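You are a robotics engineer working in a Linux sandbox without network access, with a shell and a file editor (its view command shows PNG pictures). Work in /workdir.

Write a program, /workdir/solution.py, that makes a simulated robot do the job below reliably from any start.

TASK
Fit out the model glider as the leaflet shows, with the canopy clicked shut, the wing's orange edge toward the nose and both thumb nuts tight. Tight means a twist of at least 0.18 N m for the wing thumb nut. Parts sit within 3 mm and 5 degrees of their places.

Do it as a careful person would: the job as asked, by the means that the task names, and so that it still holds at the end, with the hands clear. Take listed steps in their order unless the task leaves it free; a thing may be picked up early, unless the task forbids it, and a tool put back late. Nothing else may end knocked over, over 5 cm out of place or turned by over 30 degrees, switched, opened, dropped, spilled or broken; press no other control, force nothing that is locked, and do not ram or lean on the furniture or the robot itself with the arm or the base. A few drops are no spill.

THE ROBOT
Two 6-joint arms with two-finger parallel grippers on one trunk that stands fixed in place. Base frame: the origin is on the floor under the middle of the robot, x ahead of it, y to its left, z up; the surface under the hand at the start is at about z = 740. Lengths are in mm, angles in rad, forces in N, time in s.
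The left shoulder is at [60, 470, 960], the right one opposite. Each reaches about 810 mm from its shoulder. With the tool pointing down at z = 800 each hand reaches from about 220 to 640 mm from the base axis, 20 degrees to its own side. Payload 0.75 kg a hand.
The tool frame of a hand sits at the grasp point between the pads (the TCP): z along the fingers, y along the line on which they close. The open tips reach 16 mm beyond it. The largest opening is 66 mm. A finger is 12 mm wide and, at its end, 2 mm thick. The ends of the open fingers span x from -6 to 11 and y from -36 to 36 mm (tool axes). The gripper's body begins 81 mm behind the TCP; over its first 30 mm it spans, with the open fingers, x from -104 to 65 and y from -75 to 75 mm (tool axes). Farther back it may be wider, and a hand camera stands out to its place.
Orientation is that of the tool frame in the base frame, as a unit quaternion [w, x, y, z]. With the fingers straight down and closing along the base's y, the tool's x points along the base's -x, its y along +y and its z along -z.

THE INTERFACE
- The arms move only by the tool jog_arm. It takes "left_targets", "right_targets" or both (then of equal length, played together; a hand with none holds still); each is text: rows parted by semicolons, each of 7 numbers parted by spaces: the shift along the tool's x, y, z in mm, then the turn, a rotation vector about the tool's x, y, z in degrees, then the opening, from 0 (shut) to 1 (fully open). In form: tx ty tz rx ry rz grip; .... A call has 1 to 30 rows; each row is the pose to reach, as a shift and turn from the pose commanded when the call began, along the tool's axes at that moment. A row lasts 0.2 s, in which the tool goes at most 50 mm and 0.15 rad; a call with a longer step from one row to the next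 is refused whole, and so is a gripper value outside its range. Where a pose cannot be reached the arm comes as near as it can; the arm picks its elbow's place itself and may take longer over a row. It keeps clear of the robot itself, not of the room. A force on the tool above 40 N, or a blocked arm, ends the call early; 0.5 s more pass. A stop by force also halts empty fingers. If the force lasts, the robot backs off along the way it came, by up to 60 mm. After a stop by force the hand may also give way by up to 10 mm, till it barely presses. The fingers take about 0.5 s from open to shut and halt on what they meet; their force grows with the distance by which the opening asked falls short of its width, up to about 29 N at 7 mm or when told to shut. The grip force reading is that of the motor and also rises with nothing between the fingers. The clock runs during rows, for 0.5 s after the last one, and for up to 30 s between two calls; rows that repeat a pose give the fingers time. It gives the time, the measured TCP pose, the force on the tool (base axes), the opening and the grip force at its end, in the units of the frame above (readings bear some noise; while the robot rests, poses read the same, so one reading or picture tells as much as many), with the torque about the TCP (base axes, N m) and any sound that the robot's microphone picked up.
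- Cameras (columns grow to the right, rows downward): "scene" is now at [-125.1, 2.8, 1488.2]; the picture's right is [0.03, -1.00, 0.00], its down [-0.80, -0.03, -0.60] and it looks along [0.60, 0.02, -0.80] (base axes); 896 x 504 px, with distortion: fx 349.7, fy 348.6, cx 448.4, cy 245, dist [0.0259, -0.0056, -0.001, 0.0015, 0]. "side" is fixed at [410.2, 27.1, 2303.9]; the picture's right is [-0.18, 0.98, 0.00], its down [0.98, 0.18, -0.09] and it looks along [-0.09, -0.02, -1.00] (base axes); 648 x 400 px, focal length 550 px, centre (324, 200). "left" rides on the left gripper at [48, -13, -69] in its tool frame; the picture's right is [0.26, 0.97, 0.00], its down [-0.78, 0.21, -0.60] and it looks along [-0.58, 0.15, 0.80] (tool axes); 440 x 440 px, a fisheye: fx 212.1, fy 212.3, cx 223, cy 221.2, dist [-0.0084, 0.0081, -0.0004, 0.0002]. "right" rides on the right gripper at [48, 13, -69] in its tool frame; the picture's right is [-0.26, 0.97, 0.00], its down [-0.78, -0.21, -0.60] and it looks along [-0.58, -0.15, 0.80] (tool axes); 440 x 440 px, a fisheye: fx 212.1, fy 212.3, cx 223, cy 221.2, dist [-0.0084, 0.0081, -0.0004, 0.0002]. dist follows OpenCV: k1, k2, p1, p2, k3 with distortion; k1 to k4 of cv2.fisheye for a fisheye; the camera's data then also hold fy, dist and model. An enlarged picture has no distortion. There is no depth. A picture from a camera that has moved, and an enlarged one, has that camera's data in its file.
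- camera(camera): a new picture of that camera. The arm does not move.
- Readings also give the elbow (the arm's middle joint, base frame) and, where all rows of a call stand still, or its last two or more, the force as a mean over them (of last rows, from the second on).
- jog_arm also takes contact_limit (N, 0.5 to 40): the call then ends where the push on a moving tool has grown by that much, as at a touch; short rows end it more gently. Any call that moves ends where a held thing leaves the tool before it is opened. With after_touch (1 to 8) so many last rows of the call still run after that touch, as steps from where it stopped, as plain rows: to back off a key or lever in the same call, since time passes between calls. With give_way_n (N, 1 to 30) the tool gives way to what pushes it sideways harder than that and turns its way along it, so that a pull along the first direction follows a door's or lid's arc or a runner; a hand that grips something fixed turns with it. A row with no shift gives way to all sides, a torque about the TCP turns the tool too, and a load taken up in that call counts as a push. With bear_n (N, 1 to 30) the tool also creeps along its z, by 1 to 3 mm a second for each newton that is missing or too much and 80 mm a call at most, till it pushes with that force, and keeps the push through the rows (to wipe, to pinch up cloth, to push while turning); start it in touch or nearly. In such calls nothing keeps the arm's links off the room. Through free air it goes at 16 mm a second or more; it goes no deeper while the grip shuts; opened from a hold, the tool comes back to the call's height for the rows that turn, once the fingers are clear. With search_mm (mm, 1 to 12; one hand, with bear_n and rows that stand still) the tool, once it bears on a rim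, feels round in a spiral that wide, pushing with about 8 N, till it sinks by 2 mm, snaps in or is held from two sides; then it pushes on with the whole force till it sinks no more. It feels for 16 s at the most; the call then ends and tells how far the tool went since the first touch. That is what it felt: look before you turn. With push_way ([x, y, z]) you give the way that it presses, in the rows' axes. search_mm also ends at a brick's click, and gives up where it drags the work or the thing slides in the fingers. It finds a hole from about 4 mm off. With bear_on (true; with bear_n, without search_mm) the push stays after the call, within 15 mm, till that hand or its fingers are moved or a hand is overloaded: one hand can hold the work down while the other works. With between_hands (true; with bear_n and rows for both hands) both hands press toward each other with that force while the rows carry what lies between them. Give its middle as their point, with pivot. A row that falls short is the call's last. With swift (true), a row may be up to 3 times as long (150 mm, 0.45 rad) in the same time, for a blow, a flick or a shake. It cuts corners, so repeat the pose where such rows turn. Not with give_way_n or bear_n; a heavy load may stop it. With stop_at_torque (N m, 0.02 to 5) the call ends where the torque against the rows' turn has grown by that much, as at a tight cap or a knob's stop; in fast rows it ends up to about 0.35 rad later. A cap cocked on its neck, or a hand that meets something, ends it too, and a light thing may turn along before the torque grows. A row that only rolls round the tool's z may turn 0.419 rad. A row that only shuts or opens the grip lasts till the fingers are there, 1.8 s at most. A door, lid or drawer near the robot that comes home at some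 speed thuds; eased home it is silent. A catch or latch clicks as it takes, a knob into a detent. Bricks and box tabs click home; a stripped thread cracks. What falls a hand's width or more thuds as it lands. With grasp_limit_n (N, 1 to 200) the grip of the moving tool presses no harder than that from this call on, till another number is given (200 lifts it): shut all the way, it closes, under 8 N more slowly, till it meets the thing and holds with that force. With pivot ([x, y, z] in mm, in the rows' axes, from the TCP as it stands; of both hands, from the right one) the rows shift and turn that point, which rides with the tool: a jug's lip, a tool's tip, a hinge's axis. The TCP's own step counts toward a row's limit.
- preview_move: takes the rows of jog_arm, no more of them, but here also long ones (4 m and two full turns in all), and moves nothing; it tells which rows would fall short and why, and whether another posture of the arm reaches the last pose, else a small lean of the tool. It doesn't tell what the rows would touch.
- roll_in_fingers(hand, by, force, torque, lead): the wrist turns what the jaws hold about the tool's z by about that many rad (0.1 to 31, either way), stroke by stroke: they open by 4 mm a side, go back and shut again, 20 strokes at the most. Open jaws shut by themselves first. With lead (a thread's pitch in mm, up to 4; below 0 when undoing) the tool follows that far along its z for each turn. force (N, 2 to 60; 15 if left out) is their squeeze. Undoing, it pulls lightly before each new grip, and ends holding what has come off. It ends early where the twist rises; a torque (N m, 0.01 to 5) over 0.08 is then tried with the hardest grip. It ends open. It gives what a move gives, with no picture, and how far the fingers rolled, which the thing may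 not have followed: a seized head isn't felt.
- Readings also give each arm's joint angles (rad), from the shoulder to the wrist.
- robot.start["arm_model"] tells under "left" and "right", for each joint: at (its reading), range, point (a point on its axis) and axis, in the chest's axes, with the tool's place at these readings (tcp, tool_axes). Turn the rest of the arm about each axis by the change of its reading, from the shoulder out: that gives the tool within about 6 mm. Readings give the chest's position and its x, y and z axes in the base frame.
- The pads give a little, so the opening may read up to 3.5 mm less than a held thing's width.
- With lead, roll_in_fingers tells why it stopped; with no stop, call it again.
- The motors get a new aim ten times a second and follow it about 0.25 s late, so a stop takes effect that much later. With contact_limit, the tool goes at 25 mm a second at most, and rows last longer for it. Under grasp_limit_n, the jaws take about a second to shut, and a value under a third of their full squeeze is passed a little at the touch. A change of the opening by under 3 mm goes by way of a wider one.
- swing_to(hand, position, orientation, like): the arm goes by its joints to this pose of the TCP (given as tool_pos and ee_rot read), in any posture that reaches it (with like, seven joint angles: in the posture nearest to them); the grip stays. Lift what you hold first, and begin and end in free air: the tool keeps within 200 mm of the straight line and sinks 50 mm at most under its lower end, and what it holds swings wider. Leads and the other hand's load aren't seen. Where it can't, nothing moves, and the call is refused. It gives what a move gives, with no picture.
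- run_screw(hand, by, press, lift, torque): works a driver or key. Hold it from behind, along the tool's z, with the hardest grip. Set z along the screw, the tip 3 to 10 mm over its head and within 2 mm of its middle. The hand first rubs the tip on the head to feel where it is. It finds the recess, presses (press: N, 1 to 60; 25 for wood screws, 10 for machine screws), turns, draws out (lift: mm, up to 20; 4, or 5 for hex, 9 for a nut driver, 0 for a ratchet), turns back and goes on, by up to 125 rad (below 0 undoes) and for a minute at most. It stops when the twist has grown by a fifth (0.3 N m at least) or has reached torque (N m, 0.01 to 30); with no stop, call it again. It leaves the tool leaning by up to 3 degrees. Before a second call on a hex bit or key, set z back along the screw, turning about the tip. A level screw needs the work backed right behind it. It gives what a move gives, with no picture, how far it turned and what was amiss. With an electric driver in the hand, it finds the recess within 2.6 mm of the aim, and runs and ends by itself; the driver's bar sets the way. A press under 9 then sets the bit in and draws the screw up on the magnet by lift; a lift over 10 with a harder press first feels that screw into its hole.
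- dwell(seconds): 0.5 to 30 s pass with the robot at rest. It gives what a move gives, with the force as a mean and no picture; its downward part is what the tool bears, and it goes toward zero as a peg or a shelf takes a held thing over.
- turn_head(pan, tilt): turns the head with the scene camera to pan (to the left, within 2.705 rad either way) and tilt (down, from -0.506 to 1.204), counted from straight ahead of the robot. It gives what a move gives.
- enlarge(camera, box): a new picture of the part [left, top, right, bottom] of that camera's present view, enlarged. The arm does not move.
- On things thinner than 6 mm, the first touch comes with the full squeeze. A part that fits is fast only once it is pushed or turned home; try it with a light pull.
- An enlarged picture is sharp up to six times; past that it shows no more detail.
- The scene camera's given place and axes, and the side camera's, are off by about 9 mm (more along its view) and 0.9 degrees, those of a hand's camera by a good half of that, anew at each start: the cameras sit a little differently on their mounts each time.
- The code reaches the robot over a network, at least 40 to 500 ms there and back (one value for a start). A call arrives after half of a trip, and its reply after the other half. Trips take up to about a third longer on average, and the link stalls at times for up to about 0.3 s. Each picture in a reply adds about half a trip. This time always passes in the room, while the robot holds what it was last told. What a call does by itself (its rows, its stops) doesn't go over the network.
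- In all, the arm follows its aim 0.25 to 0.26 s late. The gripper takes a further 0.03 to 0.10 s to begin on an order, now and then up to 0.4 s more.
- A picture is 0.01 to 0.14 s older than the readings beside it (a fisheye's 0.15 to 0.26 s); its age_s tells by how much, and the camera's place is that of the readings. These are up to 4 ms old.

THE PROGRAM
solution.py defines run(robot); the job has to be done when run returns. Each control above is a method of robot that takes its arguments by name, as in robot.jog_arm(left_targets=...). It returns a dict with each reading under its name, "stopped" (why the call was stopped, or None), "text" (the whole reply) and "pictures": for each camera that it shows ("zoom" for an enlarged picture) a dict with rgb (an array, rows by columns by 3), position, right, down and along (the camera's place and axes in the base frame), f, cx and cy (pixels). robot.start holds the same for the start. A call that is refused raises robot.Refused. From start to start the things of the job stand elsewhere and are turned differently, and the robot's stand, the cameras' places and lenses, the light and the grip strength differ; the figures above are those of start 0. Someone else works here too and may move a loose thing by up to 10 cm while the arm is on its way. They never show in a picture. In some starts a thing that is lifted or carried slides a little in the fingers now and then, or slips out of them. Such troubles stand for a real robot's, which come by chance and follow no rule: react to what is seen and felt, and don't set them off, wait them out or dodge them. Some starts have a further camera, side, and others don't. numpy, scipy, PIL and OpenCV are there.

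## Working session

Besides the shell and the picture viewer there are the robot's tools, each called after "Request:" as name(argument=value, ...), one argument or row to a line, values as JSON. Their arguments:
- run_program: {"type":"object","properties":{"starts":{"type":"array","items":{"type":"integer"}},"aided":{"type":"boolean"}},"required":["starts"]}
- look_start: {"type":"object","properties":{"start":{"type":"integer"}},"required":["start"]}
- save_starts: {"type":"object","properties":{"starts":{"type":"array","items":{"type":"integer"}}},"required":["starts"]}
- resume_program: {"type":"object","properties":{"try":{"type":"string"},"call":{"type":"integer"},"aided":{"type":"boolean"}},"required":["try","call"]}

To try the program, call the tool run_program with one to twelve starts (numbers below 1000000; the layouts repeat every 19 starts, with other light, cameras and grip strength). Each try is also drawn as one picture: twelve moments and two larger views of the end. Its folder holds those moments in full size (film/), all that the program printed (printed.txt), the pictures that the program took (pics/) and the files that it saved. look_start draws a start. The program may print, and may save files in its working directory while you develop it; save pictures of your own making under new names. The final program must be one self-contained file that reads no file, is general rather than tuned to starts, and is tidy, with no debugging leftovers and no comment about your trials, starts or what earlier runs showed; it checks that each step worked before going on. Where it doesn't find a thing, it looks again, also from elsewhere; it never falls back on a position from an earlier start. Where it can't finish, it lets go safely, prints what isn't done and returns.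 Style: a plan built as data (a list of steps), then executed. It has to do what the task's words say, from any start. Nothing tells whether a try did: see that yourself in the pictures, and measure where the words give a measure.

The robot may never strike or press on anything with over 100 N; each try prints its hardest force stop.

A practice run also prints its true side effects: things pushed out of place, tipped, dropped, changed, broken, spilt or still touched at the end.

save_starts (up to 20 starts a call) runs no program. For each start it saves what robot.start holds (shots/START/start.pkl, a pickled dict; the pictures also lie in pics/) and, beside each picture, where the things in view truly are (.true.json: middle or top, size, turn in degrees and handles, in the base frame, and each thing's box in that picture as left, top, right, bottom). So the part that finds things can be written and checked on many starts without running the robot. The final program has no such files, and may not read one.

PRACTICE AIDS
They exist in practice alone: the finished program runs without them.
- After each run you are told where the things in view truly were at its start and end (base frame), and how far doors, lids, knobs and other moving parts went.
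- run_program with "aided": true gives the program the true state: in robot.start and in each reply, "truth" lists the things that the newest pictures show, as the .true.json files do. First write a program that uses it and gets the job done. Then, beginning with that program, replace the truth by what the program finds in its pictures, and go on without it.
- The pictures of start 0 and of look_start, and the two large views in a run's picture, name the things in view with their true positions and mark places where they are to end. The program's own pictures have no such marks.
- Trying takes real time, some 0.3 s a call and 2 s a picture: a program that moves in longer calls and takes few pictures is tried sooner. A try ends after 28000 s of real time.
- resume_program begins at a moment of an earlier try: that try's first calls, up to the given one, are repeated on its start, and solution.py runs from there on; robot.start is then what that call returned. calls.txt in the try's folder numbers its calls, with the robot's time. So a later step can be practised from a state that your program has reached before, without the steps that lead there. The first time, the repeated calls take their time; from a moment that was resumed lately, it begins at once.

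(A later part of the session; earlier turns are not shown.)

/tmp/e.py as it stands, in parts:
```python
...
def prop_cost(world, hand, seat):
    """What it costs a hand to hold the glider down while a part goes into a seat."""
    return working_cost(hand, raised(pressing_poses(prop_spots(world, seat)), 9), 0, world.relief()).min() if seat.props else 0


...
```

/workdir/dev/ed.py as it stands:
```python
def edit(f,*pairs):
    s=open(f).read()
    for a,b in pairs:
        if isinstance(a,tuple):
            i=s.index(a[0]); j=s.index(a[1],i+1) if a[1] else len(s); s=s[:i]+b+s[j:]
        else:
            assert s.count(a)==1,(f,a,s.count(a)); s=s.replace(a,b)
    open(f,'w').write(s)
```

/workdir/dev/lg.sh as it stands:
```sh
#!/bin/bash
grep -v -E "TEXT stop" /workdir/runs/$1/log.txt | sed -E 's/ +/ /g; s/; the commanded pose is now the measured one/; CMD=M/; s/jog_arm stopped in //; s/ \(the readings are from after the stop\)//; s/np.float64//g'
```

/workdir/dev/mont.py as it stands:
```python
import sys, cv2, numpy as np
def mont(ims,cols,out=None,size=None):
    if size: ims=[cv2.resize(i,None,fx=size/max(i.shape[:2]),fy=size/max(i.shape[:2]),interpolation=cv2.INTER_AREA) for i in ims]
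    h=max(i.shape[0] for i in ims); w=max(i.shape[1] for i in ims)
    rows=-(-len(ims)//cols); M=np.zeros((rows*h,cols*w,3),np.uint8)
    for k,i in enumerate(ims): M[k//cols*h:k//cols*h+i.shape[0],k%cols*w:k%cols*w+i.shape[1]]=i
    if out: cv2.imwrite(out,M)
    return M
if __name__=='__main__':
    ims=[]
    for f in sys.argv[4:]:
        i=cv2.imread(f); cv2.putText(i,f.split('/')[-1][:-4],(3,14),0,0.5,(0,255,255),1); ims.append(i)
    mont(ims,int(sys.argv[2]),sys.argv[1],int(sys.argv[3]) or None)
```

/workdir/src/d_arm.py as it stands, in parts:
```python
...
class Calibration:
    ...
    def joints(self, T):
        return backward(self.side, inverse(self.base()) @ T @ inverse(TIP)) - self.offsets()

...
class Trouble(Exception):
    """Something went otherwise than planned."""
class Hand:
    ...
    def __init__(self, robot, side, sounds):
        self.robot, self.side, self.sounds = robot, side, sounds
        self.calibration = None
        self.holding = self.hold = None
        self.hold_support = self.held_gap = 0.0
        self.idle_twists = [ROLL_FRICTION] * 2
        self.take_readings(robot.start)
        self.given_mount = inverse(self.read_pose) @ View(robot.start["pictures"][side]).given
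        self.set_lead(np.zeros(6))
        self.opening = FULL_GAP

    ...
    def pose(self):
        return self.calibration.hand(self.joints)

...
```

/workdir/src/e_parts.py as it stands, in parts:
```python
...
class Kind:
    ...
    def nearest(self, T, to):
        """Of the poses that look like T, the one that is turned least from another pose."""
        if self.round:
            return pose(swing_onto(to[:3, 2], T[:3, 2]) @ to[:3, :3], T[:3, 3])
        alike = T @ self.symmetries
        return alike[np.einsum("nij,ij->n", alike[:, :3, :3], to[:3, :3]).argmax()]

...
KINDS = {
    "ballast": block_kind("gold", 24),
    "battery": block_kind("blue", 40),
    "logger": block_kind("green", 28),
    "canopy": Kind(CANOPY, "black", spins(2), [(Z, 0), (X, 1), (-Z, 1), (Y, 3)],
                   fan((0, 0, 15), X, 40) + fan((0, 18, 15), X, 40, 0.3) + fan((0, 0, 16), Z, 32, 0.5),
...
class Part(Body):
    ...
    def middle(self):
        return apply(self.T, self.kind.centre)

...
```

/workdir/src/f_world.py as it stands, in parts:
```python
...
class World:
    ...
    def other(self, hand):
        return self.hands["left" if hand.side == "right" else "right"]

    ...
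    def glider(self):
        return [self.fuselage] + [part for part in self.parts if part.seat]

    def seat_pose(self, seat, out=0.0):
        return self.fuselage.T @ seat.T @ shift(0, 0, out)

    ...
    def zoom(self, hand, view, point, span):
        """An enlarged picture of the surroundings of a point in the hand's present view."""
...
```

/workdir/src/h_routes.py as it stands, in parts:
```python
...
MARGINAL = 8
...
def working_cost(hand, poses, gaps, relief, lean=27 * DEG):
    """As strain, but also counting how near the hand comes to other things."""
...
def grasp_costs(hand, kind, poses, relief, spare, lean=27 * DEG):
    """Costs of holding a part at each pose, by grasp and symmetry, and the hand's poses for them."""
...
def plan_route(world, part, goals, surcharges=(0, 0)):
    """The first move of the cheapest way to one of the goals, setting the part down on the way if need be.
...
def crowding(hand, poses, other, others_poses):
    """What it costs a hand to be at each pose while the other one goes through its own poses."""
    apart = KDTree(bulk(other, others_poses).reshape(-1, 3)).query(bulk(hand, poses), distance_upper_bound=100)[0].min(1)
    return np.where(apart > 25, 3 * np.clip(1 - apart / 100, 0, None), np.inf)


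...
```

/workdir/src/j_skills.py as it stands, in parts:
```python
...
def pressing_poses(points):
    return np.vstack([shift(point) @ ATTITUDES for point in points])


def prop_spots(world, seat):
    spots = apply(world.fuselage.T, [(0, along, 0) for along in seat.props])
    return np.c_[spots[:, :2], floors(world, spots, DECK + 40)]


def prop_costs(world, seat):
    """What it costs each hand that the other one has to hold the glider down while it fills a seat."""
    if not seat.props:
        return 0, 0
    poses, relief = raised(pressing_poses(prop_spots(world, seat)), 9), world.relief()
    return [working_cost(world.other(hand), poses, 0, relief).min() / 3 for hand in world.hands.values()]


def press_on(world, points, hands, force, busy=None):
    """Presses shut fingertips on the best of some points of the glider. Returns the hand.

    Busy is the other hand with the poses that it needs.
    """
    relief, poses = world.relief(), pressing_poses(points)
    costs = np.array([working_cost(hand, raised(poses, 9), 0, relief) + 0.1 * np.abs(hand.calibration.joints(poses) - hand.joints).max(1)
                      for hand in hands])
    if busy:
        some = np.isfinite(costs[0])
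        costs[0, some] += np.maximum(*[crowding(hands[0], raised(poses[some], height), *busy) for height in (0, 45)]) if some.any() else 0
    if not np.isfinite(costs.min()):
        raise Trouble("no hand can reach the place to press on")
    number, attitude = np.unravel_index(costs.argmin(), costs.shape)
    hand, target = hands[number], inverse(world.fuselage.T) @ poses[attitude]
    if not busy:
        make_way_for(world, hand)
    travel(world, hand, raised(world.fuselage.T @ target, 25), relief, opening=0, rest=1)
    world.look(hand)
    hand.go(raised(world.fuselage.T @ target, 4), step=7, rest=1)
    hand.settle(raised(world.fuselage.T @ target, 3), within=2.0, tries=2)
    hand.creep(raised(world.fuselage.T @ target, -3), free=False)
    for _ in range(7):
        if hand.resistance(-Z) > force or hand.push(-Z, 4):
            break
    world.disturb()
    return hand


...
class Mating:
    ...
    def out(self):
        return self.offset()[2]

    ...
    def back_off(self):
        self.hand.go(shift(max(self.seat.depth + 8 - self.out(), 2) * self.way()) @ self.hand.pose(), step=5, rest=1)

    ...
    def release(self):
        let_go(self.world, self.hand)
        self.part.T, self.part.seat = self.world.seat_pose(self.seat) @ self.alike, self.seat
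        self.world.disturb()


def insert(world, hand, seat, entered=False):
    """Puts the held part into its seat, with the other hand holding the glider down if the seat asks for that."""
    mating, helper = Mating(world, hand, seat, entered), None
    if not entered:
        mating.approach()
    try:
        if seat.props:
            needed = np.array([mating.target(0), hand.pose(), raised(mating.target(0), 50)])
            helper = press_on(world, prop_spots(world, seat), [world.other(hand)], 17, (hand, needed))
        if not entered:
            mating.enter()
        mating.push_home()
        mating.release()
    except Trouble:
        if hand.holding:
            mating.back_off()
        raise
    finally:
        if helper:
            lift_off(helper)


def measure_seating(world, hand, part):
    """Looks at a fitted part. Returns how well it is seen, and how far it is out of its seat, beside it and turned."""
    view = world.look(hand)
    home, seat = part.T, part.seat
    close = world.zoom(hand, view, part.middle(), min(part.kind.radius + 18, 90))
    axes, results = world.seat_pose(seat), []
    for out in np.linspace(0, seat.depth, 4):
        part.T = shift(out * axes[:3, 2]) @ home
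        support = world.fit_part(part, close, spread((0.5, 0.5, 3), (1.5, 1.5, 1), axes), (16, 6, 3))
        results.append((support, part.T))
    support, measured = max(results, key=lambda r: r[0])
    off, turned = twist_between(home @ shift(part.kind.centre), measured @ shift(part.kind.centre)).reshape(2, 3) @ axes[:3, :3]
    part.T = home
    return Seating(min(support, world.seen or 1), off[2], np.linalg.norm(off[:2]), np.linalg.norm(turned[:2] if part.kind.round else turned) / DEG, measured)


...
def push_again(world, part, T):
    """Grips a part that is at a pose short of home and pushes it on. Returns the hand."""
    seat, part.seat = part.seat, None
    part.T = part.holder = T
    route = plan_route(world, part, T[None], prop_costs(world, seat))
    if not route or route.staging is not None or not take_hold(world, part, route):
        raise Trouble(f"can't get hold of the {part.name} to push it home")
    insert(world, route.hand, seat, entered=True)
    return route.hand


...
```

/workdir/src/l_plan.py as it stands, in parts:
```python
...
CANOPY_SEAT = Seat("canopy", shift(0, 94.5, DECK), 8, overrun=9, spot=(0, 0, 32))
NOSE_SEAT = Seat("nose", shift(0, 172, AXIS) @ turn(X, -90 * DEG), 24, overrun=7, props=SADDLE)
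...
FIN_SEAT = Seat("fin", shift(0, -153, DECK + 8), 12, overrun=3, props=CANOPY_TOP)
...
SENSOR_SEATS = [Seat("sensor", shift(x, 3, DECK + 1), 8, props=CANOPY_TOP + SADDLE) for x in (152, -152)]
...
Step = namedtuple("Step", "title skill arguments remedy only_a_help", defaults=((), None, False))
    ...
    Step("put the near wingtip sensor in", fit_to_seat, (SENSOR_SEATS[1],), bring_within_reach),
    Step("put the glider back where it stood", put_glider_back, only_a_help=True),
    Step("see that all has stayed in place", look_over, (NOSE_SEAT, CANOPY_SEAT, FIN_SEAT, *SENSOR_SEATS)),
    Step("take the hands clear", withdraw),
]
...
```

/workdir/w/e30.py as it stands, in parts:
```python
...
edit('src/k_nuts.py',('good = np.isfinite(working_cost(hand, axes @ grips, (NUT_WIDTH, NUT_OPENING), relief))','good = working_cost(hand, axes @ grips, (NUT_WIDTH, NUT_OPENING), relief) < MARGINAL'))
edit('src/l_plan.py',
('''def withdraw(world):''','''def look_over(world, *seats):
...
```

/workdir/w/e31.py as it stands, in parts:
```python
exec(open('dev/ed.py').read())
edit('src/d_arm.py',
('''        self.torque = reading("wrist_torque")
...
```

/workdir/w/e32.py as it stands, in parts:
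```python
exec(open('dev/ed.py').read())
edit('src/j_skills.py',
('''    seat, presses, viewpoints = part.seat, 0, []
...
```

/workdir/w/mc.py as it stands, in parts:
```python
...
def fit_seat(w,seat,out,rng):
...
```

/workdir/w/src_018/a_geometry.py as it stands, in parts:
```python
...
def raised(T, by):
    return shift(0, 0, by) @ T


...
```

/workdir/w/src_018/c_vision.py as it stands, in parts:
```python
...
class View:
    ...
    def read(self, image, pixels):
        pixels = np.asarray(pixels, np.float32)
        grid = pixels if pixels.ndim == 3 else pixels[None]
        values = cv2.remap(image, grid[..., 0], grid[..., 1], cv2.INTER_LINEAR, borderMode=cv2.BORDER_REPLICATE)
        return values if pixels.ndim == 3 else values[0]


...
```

```bash
cd /workdir && for r in 191 195 199 192 202 206; do echo "== $r"; dev/lg.sh 023_start$r | grep -E "TROUBLE|FAKE|DEVERR|measure_seating nose" | cut -c1-150 | head -12; done; dev/lg.sh 023_start192 | grep -A12 "FAKE CLIMB" | cut -c1-170
```

```text
== 191
[321 542] measure_seating nose sup 0.59 out 1.4 beside 0.6 turned 2.1
[995 1898] measure_seating nose sup 0.59 out 3.2 beside 0.5 turned 1.9
[999 1906] measure_seating nose sup 0.58 out 2.9 beside 0.3 turned 0.4
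[1039 1967] measure_seating nose sup 0.59 out 0.1 beside 0.4 turned 1.1
== 195
[256 428] measure_seating nose sup 0.76 out 1.1 beside 0.3 turned 1.5
[966 1883] measure_seating nose sup 0.67 out 1.2 beside 0.4 turned 1.3
== 199
[283 443] measure_seating nose sup 0.63 out 0.6 beside 0.3 turned 1.1
[1058 1883] measure_seating nose sup 0.67 out 0.0 beside 0.2 turned 0.8
[1176 2092] TROUBLE Trouble('no hand can reach the place to press on')
[1213 2152] TROUBLE Trouble('no hand can reach the place to press on')
[1253 2212] TROUBLE Trouble('no hand can reach the place to press on')
== 192
[325 470] measure_seating nose sup 0.73 out 2.8 beside 0.4 turned 2.2
[522 768] FAKE CLIMB [38.4 -8.3 95.6]
[903 1557] measure_seating nose sup 0.57 out 3.1 beside 0.4 turned 0.7
[907 1562] measure_seating nose sup 0.57 out 3.6 beside 0.7 turned 3.0
[942 1611] measure_seating nose sup 0.73 out 0.3 beside 0.3 turned 1.2
== 202
[282 437] measure_seating nose sup 0.80 out 0.4 beside 0.1 turned 0.4
[499 800] FAKE CLIMB [40.1 -5.1 95.1]
[978 1763] measure_seating nose sup 0.60 out 2.5 beside 0.6 turned 2.1
[982 1768] measure_seating nose sup 0.65 out 1.7 beside 0.3 turned 1.5
[986 1774] measure_seating nose sup 0.60 out 2.6 beside 0.4 turned 2.1
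[1021 1826] measure_seating nose sup 0.66 out 0.4 beside 0.3 turned 0.8
== 206
[273 373] measure_seating nose sup 0.66 out 1.9 beside 0.1 turned 0.3
[495 709] FAKE CLIMB [15.6 -162.3 94.2]
[904 1489] measure_seating nose sup 0.60 out 2.3 beside 0.3 turned 0.6
[908 1493] measure_seating nose sup 0.61 out 2.9 beside 0.1 turned 1.0
[946 1544] measure_seating nose sup 0.72 out 0.5 beside 0.4 turned 0.4
[522 768] FAKE CLIMB [38.4 -8.3 95.6]
[522 768] twist -0.03 gap 23.1 [38.4 -8.3 95.6] yaw 0.122 [-3.4 -2.5 -14.7]
[522 768] twist -0.03 gap 23.1 [38.4 -8.3 95.6] yaw 0.122 [-3.4 -2.5 -14.7]
[523 769] grip 44.0 44.1 [40.6 -5.5 103.2]
[525 777] turn_nut out 5.22 angle 270 twist 0.00 friction 0.14
[527 778] see r d [0.4 0.2 0.1 0.1 -0.1 -0.1] fus [-1 -3.6 -2] sup 0.62
[528 778] measure_seating nut sup 0.62 out 4.8 beside 0.5 turned 0.3
[530 782] creep r [0.2 0.9 2.4 0.7 0.2 0.1] [6.1 6.4 -3.1]
[531 784] creep r [0.1 0.7 0.9 0.7 0.1 0.1] [7 7.1 -1.7]
[532 785] creep r [-0.4 0.1 1 0.6 0.2 0.1] [5.4 7.1 -1.4]
[533 786] creep r [0.1 -0.8 -1.2 0.6 -0.2 0] [8.2 10.1 -0.5]
[534 788] grip 0.0 23.1 [40.5 -9.9 94.7]
[536 796] twist 0.15 gap 23.1 [36.8 -10.3 94] yaw 0.100 [5.1 5.6 0]
```

```bash
cd /workdir && python3 - <<'E'
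exec(open('dev/ed.py').read())
edit('src/j_skills.py',
(('def prop_costs(world, seat):','    if not np.isfinite(costs.min()):\n        raise Trouble("no hand can reach the place'),
'''def pressing_costs(hand, poses, relief, busy=None):
    """What it costs a hand to press at each pose. Busy is the other hand with the poses that it needs."""
    costs = working_cost(hand, raised(poses, 9), 0, relief)
    some = np.isfinite(costs)
    if busy and some.any():
        costs[some] += np.maximum(*[crowding(hand, raised(poses[some], height), *busy) for height in (0, 45)])
    return costs


def prop_costs(world, seat):
    """What it costs each hand that the other one has to hold the glider down while it fills a seat."""
    if not seat.props:
        return 0, 0
    poses, relief, surcharges = pressing_poses(prop_spots(world, seat)), world.relief(occupant_of(world, seat)), []
    for hand in world.hands.values():
        costs, holds = grasp_costs(hand, KINDS[seat.name], world.seat_pose(seat)[None], relief, 6)
        hold, helper = holds.reshape(-1, 4, 4)[costs.argmin()], world.other(hand)
        crowded = np.isinf(pressing_costs(helper, poses, relief, (hand, np.array([hold, raised(hold, 50)])))).all()
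        surcharges.append(pressing_costs(helper, poses, relief).min() / 3 + MARGINAL * crowded)
    return surcharges


def press_on(world, points, hands, force, busy=None):
    """Presses shut fingertips on the best of some points of the glider. Returns the hand."""
    relief, poses = world.relief(), pressing_poses(points)
    costs = np.array([pressing_costs(hand, poses, relief, busy) + 0.1 * np.abs(hand.calibration.joints(poses) - hand.joints).max(1)
                      for hand in hands])
'''.replace('world.relief(occupant_of(world, seat))','world.relief(*[p for p in world.parts if p.seat is seat])')),
('''        if hand.holding:
            mating.back_off()
        raise
''','''        if hand.holding and entered:
            mating.release()
        elif hand.holding:
            mating.back_off()
        raise
'''),
('''    home, seat = part.T, part.seat
    close = world.zoom(hand, view, part.middle(), min(part.kind.radius + 18, 90))
    axes, results = world.seat_pose(seat), []
''','''    seat, axes, results = part.seat, world.seat_pose(part.seat), []
    home = part.T = part.kind.nearest(axes, part.T)
    close = world.zoom(hand, view, part.middle(), min(part.kind.radius + 18, 90))
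'''),
('''    seat, part.seat = part.seat, None
    part.T = part.holder = T
''','''    seat = part.seat
    part.T = part.holder = T
'''))
edit('src/l_plan.py',
('''    Step("put the glider back where it stood", put_glider_back, only_a_help=True),
    Step("see that all has stayed in place", look_over, (NOSE_SEAT, CANOPY_SEAT, FIN_SEAT, *SENSOR_SEATS)),
''','''    Step("see that the far sensor is still in", fit_to_seat, (SENSOR_SEATS[0],), bring_within_reach),
    Step("put the glider back where it stood", put_glider_back, only_a_help=True),
    Step("see that canopy, fin and nose are still home", look_over, (CANOPY_SEAT, FIN_SEAT, NOSE_SEAT)),
    Step("see that the canopy has stayed shut", check_canopy, (CANOPY_SEAT,)),
'''))
E
cat w/mc.py; sed -n '/^def measure_seating/,/^Seating/p' src/j_skills.py
```

```text
exec(open('/workdir/dev/ld.py').read())
class R: pass
def make(K,rng):
    r=R(); r.start=pickle.load(open(f'/workdir/shots/{K}/start.pkl','rb')); w=World(r)
    w.base=shift(-true_board(K)+np.r_[rng.normal(0,3,2),0])
    for s,h in w.hands.items():
        h.calibration=Calibration(s,w.base,inverse(TIP)@h.given_mount); h.calibration.state[6:12]=rng.normal(0,1,6)*np.array([.7,.8,.8,2,2,2])*DEG
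    w.glider_home=w.fuselage.T
    for t in true_parts(K):
        p=[p for p in w.parts if p.name==t.name and p.T is None][0]; p.T=t.T
        if t.tilt>45: p.T=p.kind.resting(-Z if t.tilt>150 else Y if p.name=='sensor' else X,rng.uniform(0,6.3),*t.middle()[:2],0 if (np.abs(t.middle()[:2])<BOARD_HALF).all() else -12)
    for p in w.parts:
        if p.T is None: p.T=HOLDERS[p.name]
    return w
def jiggle(w,p,rng):
    for _ in range(50):
        a=rng.uniform(0,6.3); d=rng.uniform(50,100); m=p.middle(); q=m[:2]+d*np.array([np.cos(a),np.sin(a)])
        if apply(inverse(w.base),np.r_[q,0])[0]<178+p.kind.radius: continue
        T=shift(*q,m[2])@turn(Z,rng.normal(0,.3))@shift(-m)@p.T
        pts=apply(T,p.kind.skin); ins=(np.abs(pts[:,:2])<BOARD_HALF).all(1)
        if ins.all(): fl=0
        elif not (np.abs(pts[:,:2])<BOARD_HALF+3).all(1).any(): fl=-12
        else: continue
        T=shift(0,0,fl-pts[:,2].min())@T
        if w.relief(p).above(T[None],p.kind.skin,2)[0]>-.6: p.T=T; return True
def fit_seat(w,seat,out,rng):
    for n in range(8):
        loose=[p for p in w.parts if p.name==seat.name and not p.seat]
        if n==0 and rng.random()<.15 and loose[0].holder is None and jiggle(w,loose[0],rng): out.append('~')
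        if all(hard_to_get_at(w,p) for p in loose): out.append('HARD(%s %s %.0f)'%(seat.name,loose[0].middle().round(),pick_cost(w,loose[0],w.relief(loose[0]))))
        helping=[prop_cost(w,w.other(e),seat)/3 for e in w.hands.values()]
        rs=[(r,p) for p in loose for r in [plan_route(w,p,w.seat_pose(seat,seat.rest)[None],helping)] if r]
        if not rs: out.append('NOROUTE '+seat.name); p=loose[0]; break
        r,p=min(rs,key=lambda x:x[0].cost)
        if n==0: c=r.cost
        if r.staging is None: out.append('%s%s%.0f%s'%(seat.name[:3],r.hand.side[0].upper(),c,'+'*n)+('!' if r.cost>MARGINAL else '')); break
        p.T=r.staging
    else: out.append('LOOP '+seat.name)
    p.T,p.seat=w.seat_pose(seat),seat
def slide(w,goal,out,rng):
    for n in range(4):
        try: h,g,leg=plan_slide(w,goal)
        except Trouble as e: out.append('NOSLIDE'); return
        w.move_glider(shift(*rng.normal(0,5,2),0)@leg@turn(Z,rng.normal(0,2.5)*DEG))
        if is_near(w.fuselage.T,goal,25,10): break
    out.append('slide%s%s%s'%(h.side[0],tw(w.glider_home,w.fuselage.T)[[0,1,5]].round().astype(int),'+'*n))
def clear(w,to_come,out):
    for p in [p for p in w.parts if p.name in('nut','sensor') and not p.seat]:
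        later=relief_with(w,to_come,p)
        if pick_cost(w,p,later)>pick_cost(w,p,w.relief(p))+1.2:
            spots,costs=staging_poses(p.kind,later); r=plan_route(w,p,spots)
            if r: p.T=spots[np.argmin(costs+grasp_costs(r.hand,p.kind,spots,later,14)[0].min((1,2)))]; out.append('aside')
            else: out.append('NOASIDE')
for K in map(int,sys.argv[2:]):
    rng=np.random.default_rng(K+100*int(sys.argv[1])); w=make(K,rng); out=[]; t=time.time()
    for st in PLAN:
        f,a=st.skill,st.arguments
        if f is fit_to_seat: fit_seat(w,a[0],out,rng)
        elif f is make_room_for: clear(w,[Body(KINDS[s.name].shape,w.seat_pose(s)) for s in a],out)
        elif f is bring_within_reach:
            g=handiest_place(w,a)
            if g is not w.fuselage.T: clear(w,glider_at(w,g),out); slide(w,g,out,rng)
        elif f is tighten:
            try: h,g=plan_strokes(w,[p for p in w.parts if p.seat is a[0]][0]); out.append('turn%s%d/%.0f'%(h.side[0],len(g),angle_between(g[0][:3,2],-Z)/DEG))
            except Trouble: out.append('NOTURN')
        elif f is put_glider_back and not is_near(w.fuselage.T,w.glider_home,25,14): slide(w,w.glider_home,out,rng)
    print(K,*out,'%.0fs'%(time.time()-t),flush=True)
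def measure_seating(world, hand, part):
    """Looks at a fitted part. Returns how well it is seen, and how far it is out of its seat, beside it and turned."""
    view = world.look(hand)
    seat, axes, results = part.seat, world.seat_pose(part.seat), []
    home = part.T = part.kind.nearest(axes, part.T)
    close = world.zoom(hand, view, part.middle(), min(part.kind.radius + 18, 90))
    for out in np.linspace(0, seat.depth, 4):
        part.T = shift(out * axes[:3, 2]) @ home
        support = world.fit_part(part, close, spread((0.5, 0.5, 3), (1.5, 1.5, 1), axes), (16, 6, 3))
        results.append((support, part.T))
    support, measured = max(results, key=lambda r: r[0])
    off, turned = twist_between(home @ shift(part.kind.centre), measured @ shift(part.kind.centre)).reshape(2, 3) @ axes[:3, :3]
    part.T = home
    return Seating(min(support, world.seen or 1), off[2], np.linalg.norm(off[:2]), np.linalg.norm(turned[:2] if part.kind.round else turned) / DEG, measured)


Seating = namedtuple("Seating", "support out beside turned T")
```

```bash
cd /workdir && python3 - <<'E'
exec(open('dev/ed.py').read())
edit('w/mc.py',
("helping=[prop_cost(w,w.other(e),seat)/3 for e in w.hands.values()]","helping=prop_costs(w,seat)\n        if n==0 and seat.props: out.append('h'+str(np.round(helping).tolist()).replace('.0','').replace(' ',''))"),
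("        if f is fit_to_seat: fit_seat(w,a[0],out,rng)","        if f is fit_to_seat and not any(p.seat is a[0] for p in w.parts): fit_seat(w,a[0],out,rng)\n        elif f is look_over:\n            for s in a[1:]:\n                p=[p for p in w.parts if p.seat is s][0]; r=plan_route(w,p,p.T[None],prop_costs(w,s)); out.append('again'+(r.hand.side[0]+'%.0f'%r.cost+('STAGE' if r.staging is not None else '') if r else 'NONE'))"))
E
cat dev/ld.py | head; (timeout 570 python3 w/mc.py 1 0 1 2 3 4 5 6 7 8 9 > w/mc_a.txt 2>&1 &) ; timeout 570 python3 w/mc.py 1 10 11 12 13 14 15 16 17 18 > w/mc_b.txt 2>&1; sleep 20; cat w/mc_a.txt w/mc_b.txt | sed -E 's/^([0-9]+) .*(can[LR][0-9]+)/\1 /' | cut -c1-260
```

```text
# offline: src + harness in one namespace
import sys,glob,os
sys.path.insert(0,'/workdir/dev')
for f in sorted(glob.glob('/workdir/src/*.py'))+['/workdir/dev/harness.py']: exec(compile(open(f).read(),f,'exec'))
from mont import mont
def log(*a): print(*[round(x,2) if isinstance(x,float) else x for x in a])
def pic(f):
    d=json.load(open(f[:-4]+'.json')); d['rgb']=cv2.imread(f)[...,::-1].copy(); return d
def replay_zoom(d,view):
    zs=[f for f in sorted(glob.glob(d+'/pics/*_zoom.json')) if np.linalg.norm(np.array(json.load(open(f))['position'])-view.given[:3,3])<.45]
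0  h[0,0] nosL0 h[0,0] taiR0 h[8,0] finR0 winR2 nutR0 turnr37/0 nutR0 turnr37/0 h[0,0] senR2 h[0,0] senR6 againr0 againl0 22s
1  h[0,1] nosL0 h[0,0] taiR0 h[8,0] finR0 winR1 slider[-20 -37 -23] nutR0 turnr37/0 nutR0 turnr37/0 h[8,0] senR2 h[0,8] senL6+ slider[-8 -7 -3] againr0 againl0 22s
2  h[0,8] nosL0 h[0,0] taiR0 h[8,0] finR0 winR1 nutR0 turnr37/0 HARD(nut [-109. -438.    1.] 16) nutR23+ turnr37/0 ~ h[0,0] senR1 h[0,0] senR0 againr0 againl0 20s
3  h[0,1] nosL0 h[0,0] taiR0 h[8,0] finR0 winR2 ~ nutR0 turnr37/0 nutR0 turnr37/0 h[8,0] senR2 h[0,0] senR0 againr0 againl0 10s
4  h[0,0] nosL0 h[0,0] taiR0 h[8,0] finR0 winR2 ~ nutR0 turnr37/0 nutR0 turnr37/0 h[0,0] senR1 h[0,0] senR0 againr0 againl0 11s
5  h[0,0] nosL0 aside h[0,0] taiR0 h[8,0] finR0 winR1 aside slidel[ -16 -120   -3] nutR0 turnr37/0 nutR0 turnr37/0 h[8,0] senR2 h[0,0] senR1 slider[ -3 -20   2] againr0 againl0 15s
6  h[0,0] nosL0 h[0,0] taiR0 h[8,0] finR0 winR2 nutR0 turnr37/0 ~ nutL16++ turnr37/0 ~ h[0,0] senR1 h[0,0] senR2 againr0 againl0 19s
7  h[0,8] nosL0 h[0,0] taiR0 h[8,0] finR0 winR2 nutR0 turnr37/0 nutR0 turnr37/0 h[0,0] senR1 h[0,0] senR1 againr0 againl0 12s
8  h[0,0] nosL0 h[0,0] taiR0 h[8,0] finR0 winR2 slidel[ -9 -59   6] nutR0 turnr37/0 nutR0 turnr37/0 h[0,0] senR1 h[0,0] senR1 slidel[ 3  2 -1] againr0 againl0 13s
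9  h[0,0] nosL0 h[1,0] taiR0 h[9,0] finR1 winR4 aside aside slidel[ -19 -151  -12] ~ nutR0 turnr37/0 nutR0 turnr37/0 h[8,0] senR6 h[0,0] senR11+ slidel[12  5 -1] againr1 againl1 39s
10  h[0,0] nosL0 h[8,0] taiR0 h[8,0] finR0 winL2 slidel[-14 -83   0] nutR0 turnr37/0 nutR0 turnr37/0 h[0,0] senR1 h[0,0] senR0 slidel[4 7 4] againr0 againl0 13s
11  h[0,8] nosL0 aside h[0,0] taiR0 h[8,0] finR0 winR2 nutR0 turnr37/0 nutR0 turnr37/0 h[0,0] senR1 h[0,0] senR6 againr0 againl0 24s
12  h[0,8] nosL0 aside h[0,0] taiR0 h[8,0] finR0 winR1 nutR0 turnr37/0 nutR0 turnr37/0 h[0,0] senR1 ~ h[0,0] senR11+ againr0 againl0 38s
13  h[0,0] nosL0 h[0,0] taiR0 h[8,0] finR0 winR2 nutR0 turnr37/0 nutR8+ turnr37/0 ~ h[0,0] senR1 h[0,0] senR1 againr0 againl0 15s
14  h[0,0] nosL0 h[0,0] taiR0 h[8,0] finR0 winR2 aside slidel[ -29 -142   -3] ~ nutR0 turnr37/0 nutR0 turnr37/0 ~ h[8,0] senR3 h[0,0] senR11+ slidel[-2 -5  0] againr0 againl0 32s
15  h[0,0] nosL0 h[0,0] taiR0 h[8,0] finR0 winR2 nutR0 turnr37/0 ~ nutR9+ turnr37/0 h[0,0] senR1 h[0,0] senR0 againr0 againl0 20s
16  h[0,0] nosL0 h[0,0] taiR0 h[8,0] finR0 winL2 slidel[ -23 -153  -12] nutR0 turnr37/0 nutR1 turnr37/0 h[8,0] senR1 h[0,0] senR0 slidel[6 2 1] againr0 againl0 15s
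17  h[0,0] nosL0 h[0,0] taiR0 h[8,0] finR0 winR2 ~ nutR0 turnr37/0 nutR0 turnr37/0 h[0,0] senR1 HARD(sensor [ -98. -443.   -4.] 17) h[0,0] senR27+ againr0 againl0 30s
18  h[0,8] nosL0 h[0,0] taiR0 h[8,0] finR0 winR1 nutR0 turnr37/0 ~ nutR0 turnr37/0 h[0,0] senR1 h[0,0] senR1 againr0 againl0 10s
```

```bash
cd /workdir && python3 - <<'E'
exec(open('dev/ed.py').read())
old=open('bak/src_022/j_skills.py').read()
press=old[old.index('def press_on('):old.index('    if not np.isfinite(costs.min()):\n        raise Trouble("no hand can reach the place')]
edit('src/j_skills.py',
(('def pressing_costs(','    if not np.isfinite(costs.min()):\n        raise Trouble("no hand can reach the place'),
'''def prop_costs(world, seat):
    """What it costs each hand that the other one has to hold the glider down while it fills a seat."""
    if not seat.props:
        return 0, 0
    poses, relief = raised(pressing_poses(prop_spots(world, seat)), 9), world.relief()
    return [working_cost(world.other(hand), poses, 0, relief).min() / 3 + MARGINAL * (hand.unaided_at is seat) for hand in world.hands.values()]


'''+press),
('''    except Trouble:
        if hand.holding and entered:
''','''    except Trouble:
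        if seat.props and not helper:
            hand.unaided_at = seat
        if hand.holding and entered:
'''))
edit('src/d_arm.py',
('''        self.holding = self.hold = None
''','''        self.holding = self.hold = None
        # The seat, if any, at which the other hand has failed to hold the glider down for this one.
        self.unaided_at = None
'''))
E
sed -n '/^def insert/,/^def measure_seating/p' src/j_skills.py; sed -n '/^def prop_spots/,/^def lift_off/p' src/j_skills.py
```

```text
def insert(world, hand, seat, entered=False):
    """Puts the held part into its seat, with the other hand holding the glider down if the seat asks for that."""
    mating, helper = Mating(world, hand, seat, entered), None
    if not entered:
        mating.approach()
    try:
        if seat.props:
            needed = np.array([mating.target(0), hand.pose(), raised(mating.target(0), 50)])
            helper = press_on(world, prop_spots(world, seat), [world.other(hand)], 17, (hand, needed))
        if not entered:
            mating.enter()
        mating.push_home()
        mating.release()
    except Trouble:
        if seat.props and not helper:
            hand.unaided_at = seat
        if hand.holding and entered:
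            mating.release()
        elif hand.holding:
            mating.back_off()
        raise
    finally:
        if helper:
            lift_off(helper)


def measure_seating(world, hand, part):
def prop_spots(world, seat):
    spots = apply(world.fuselage.T, [(0, along, 0) for along in seat.props])
    return np.c_[spots[:, :2], floors(world, spots, DECK + 40)]


def prop_costs(world, seat):
    """What it costs each hand that the other one has to hold the glider down while it fills a seat."""
    if not seat.props:
        return 0, 0
    poses, relief = raised(pressing_poses(prop_spots(world, seat)), 9), world.relief()
    return [working_cost(world.other(hand), poses, 0, relief).min() / 3 + MARGINAL * (hand.unaided_at is seat) for hand in world.hands.values()]


def press_on(world, points, hands, force, busy=None):
    """Presses shut fingertips on the best of some points of the glider. Returns the hand.

    Busy is the other hand with the poses that it needs.
    """
    relief, poses = world.relief(), pressing_poses(points)
    costs = np.array([working_cost(hand, raised(poses, 9), 0, relief) + 0.1 * np.abs(hand.calibration.joints(poses) - hand.joints).max(1)
                      for hand in hands])
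    if busy:
        some = np.isfinite(costs[0])
        costs[0, some] += np.maximum(*[crowding(hands[0], raised(poses[some], height), *busy) for height in (0, 45)]) if some.any() else 0
    if not np.isfinite(costs.min()):
        raise Trouble("no hand can reach the place to press on")
    number, attitude = np.unravel_index(costs.argmin(), costs.shape)
    hand, target = hands[number], inverse(world.fuselage.T) @ poses[attitude]
    if not busy:
        make_way_for(world, hand)
    travel(world, hand, raised(world.fuselage.T @ target, 25), relief, opening=0, rest=1)
    world.look(hand)
    hand.go(raised(world.fuselage.T @ target, 4), step=7, rest=1)
    hand.settle(raised(world.fuselage.T @ target, 3), within=2.0, tries=2)
    hand.creep(raised(world.fuselage.T @ target, -3), free=False)
    for _ in range(7):
        if hand.resistance(-Z) > force or hand.push(-Z, 4):
            break
    world.disturb()
    return hand


def lift_off(hand):
```

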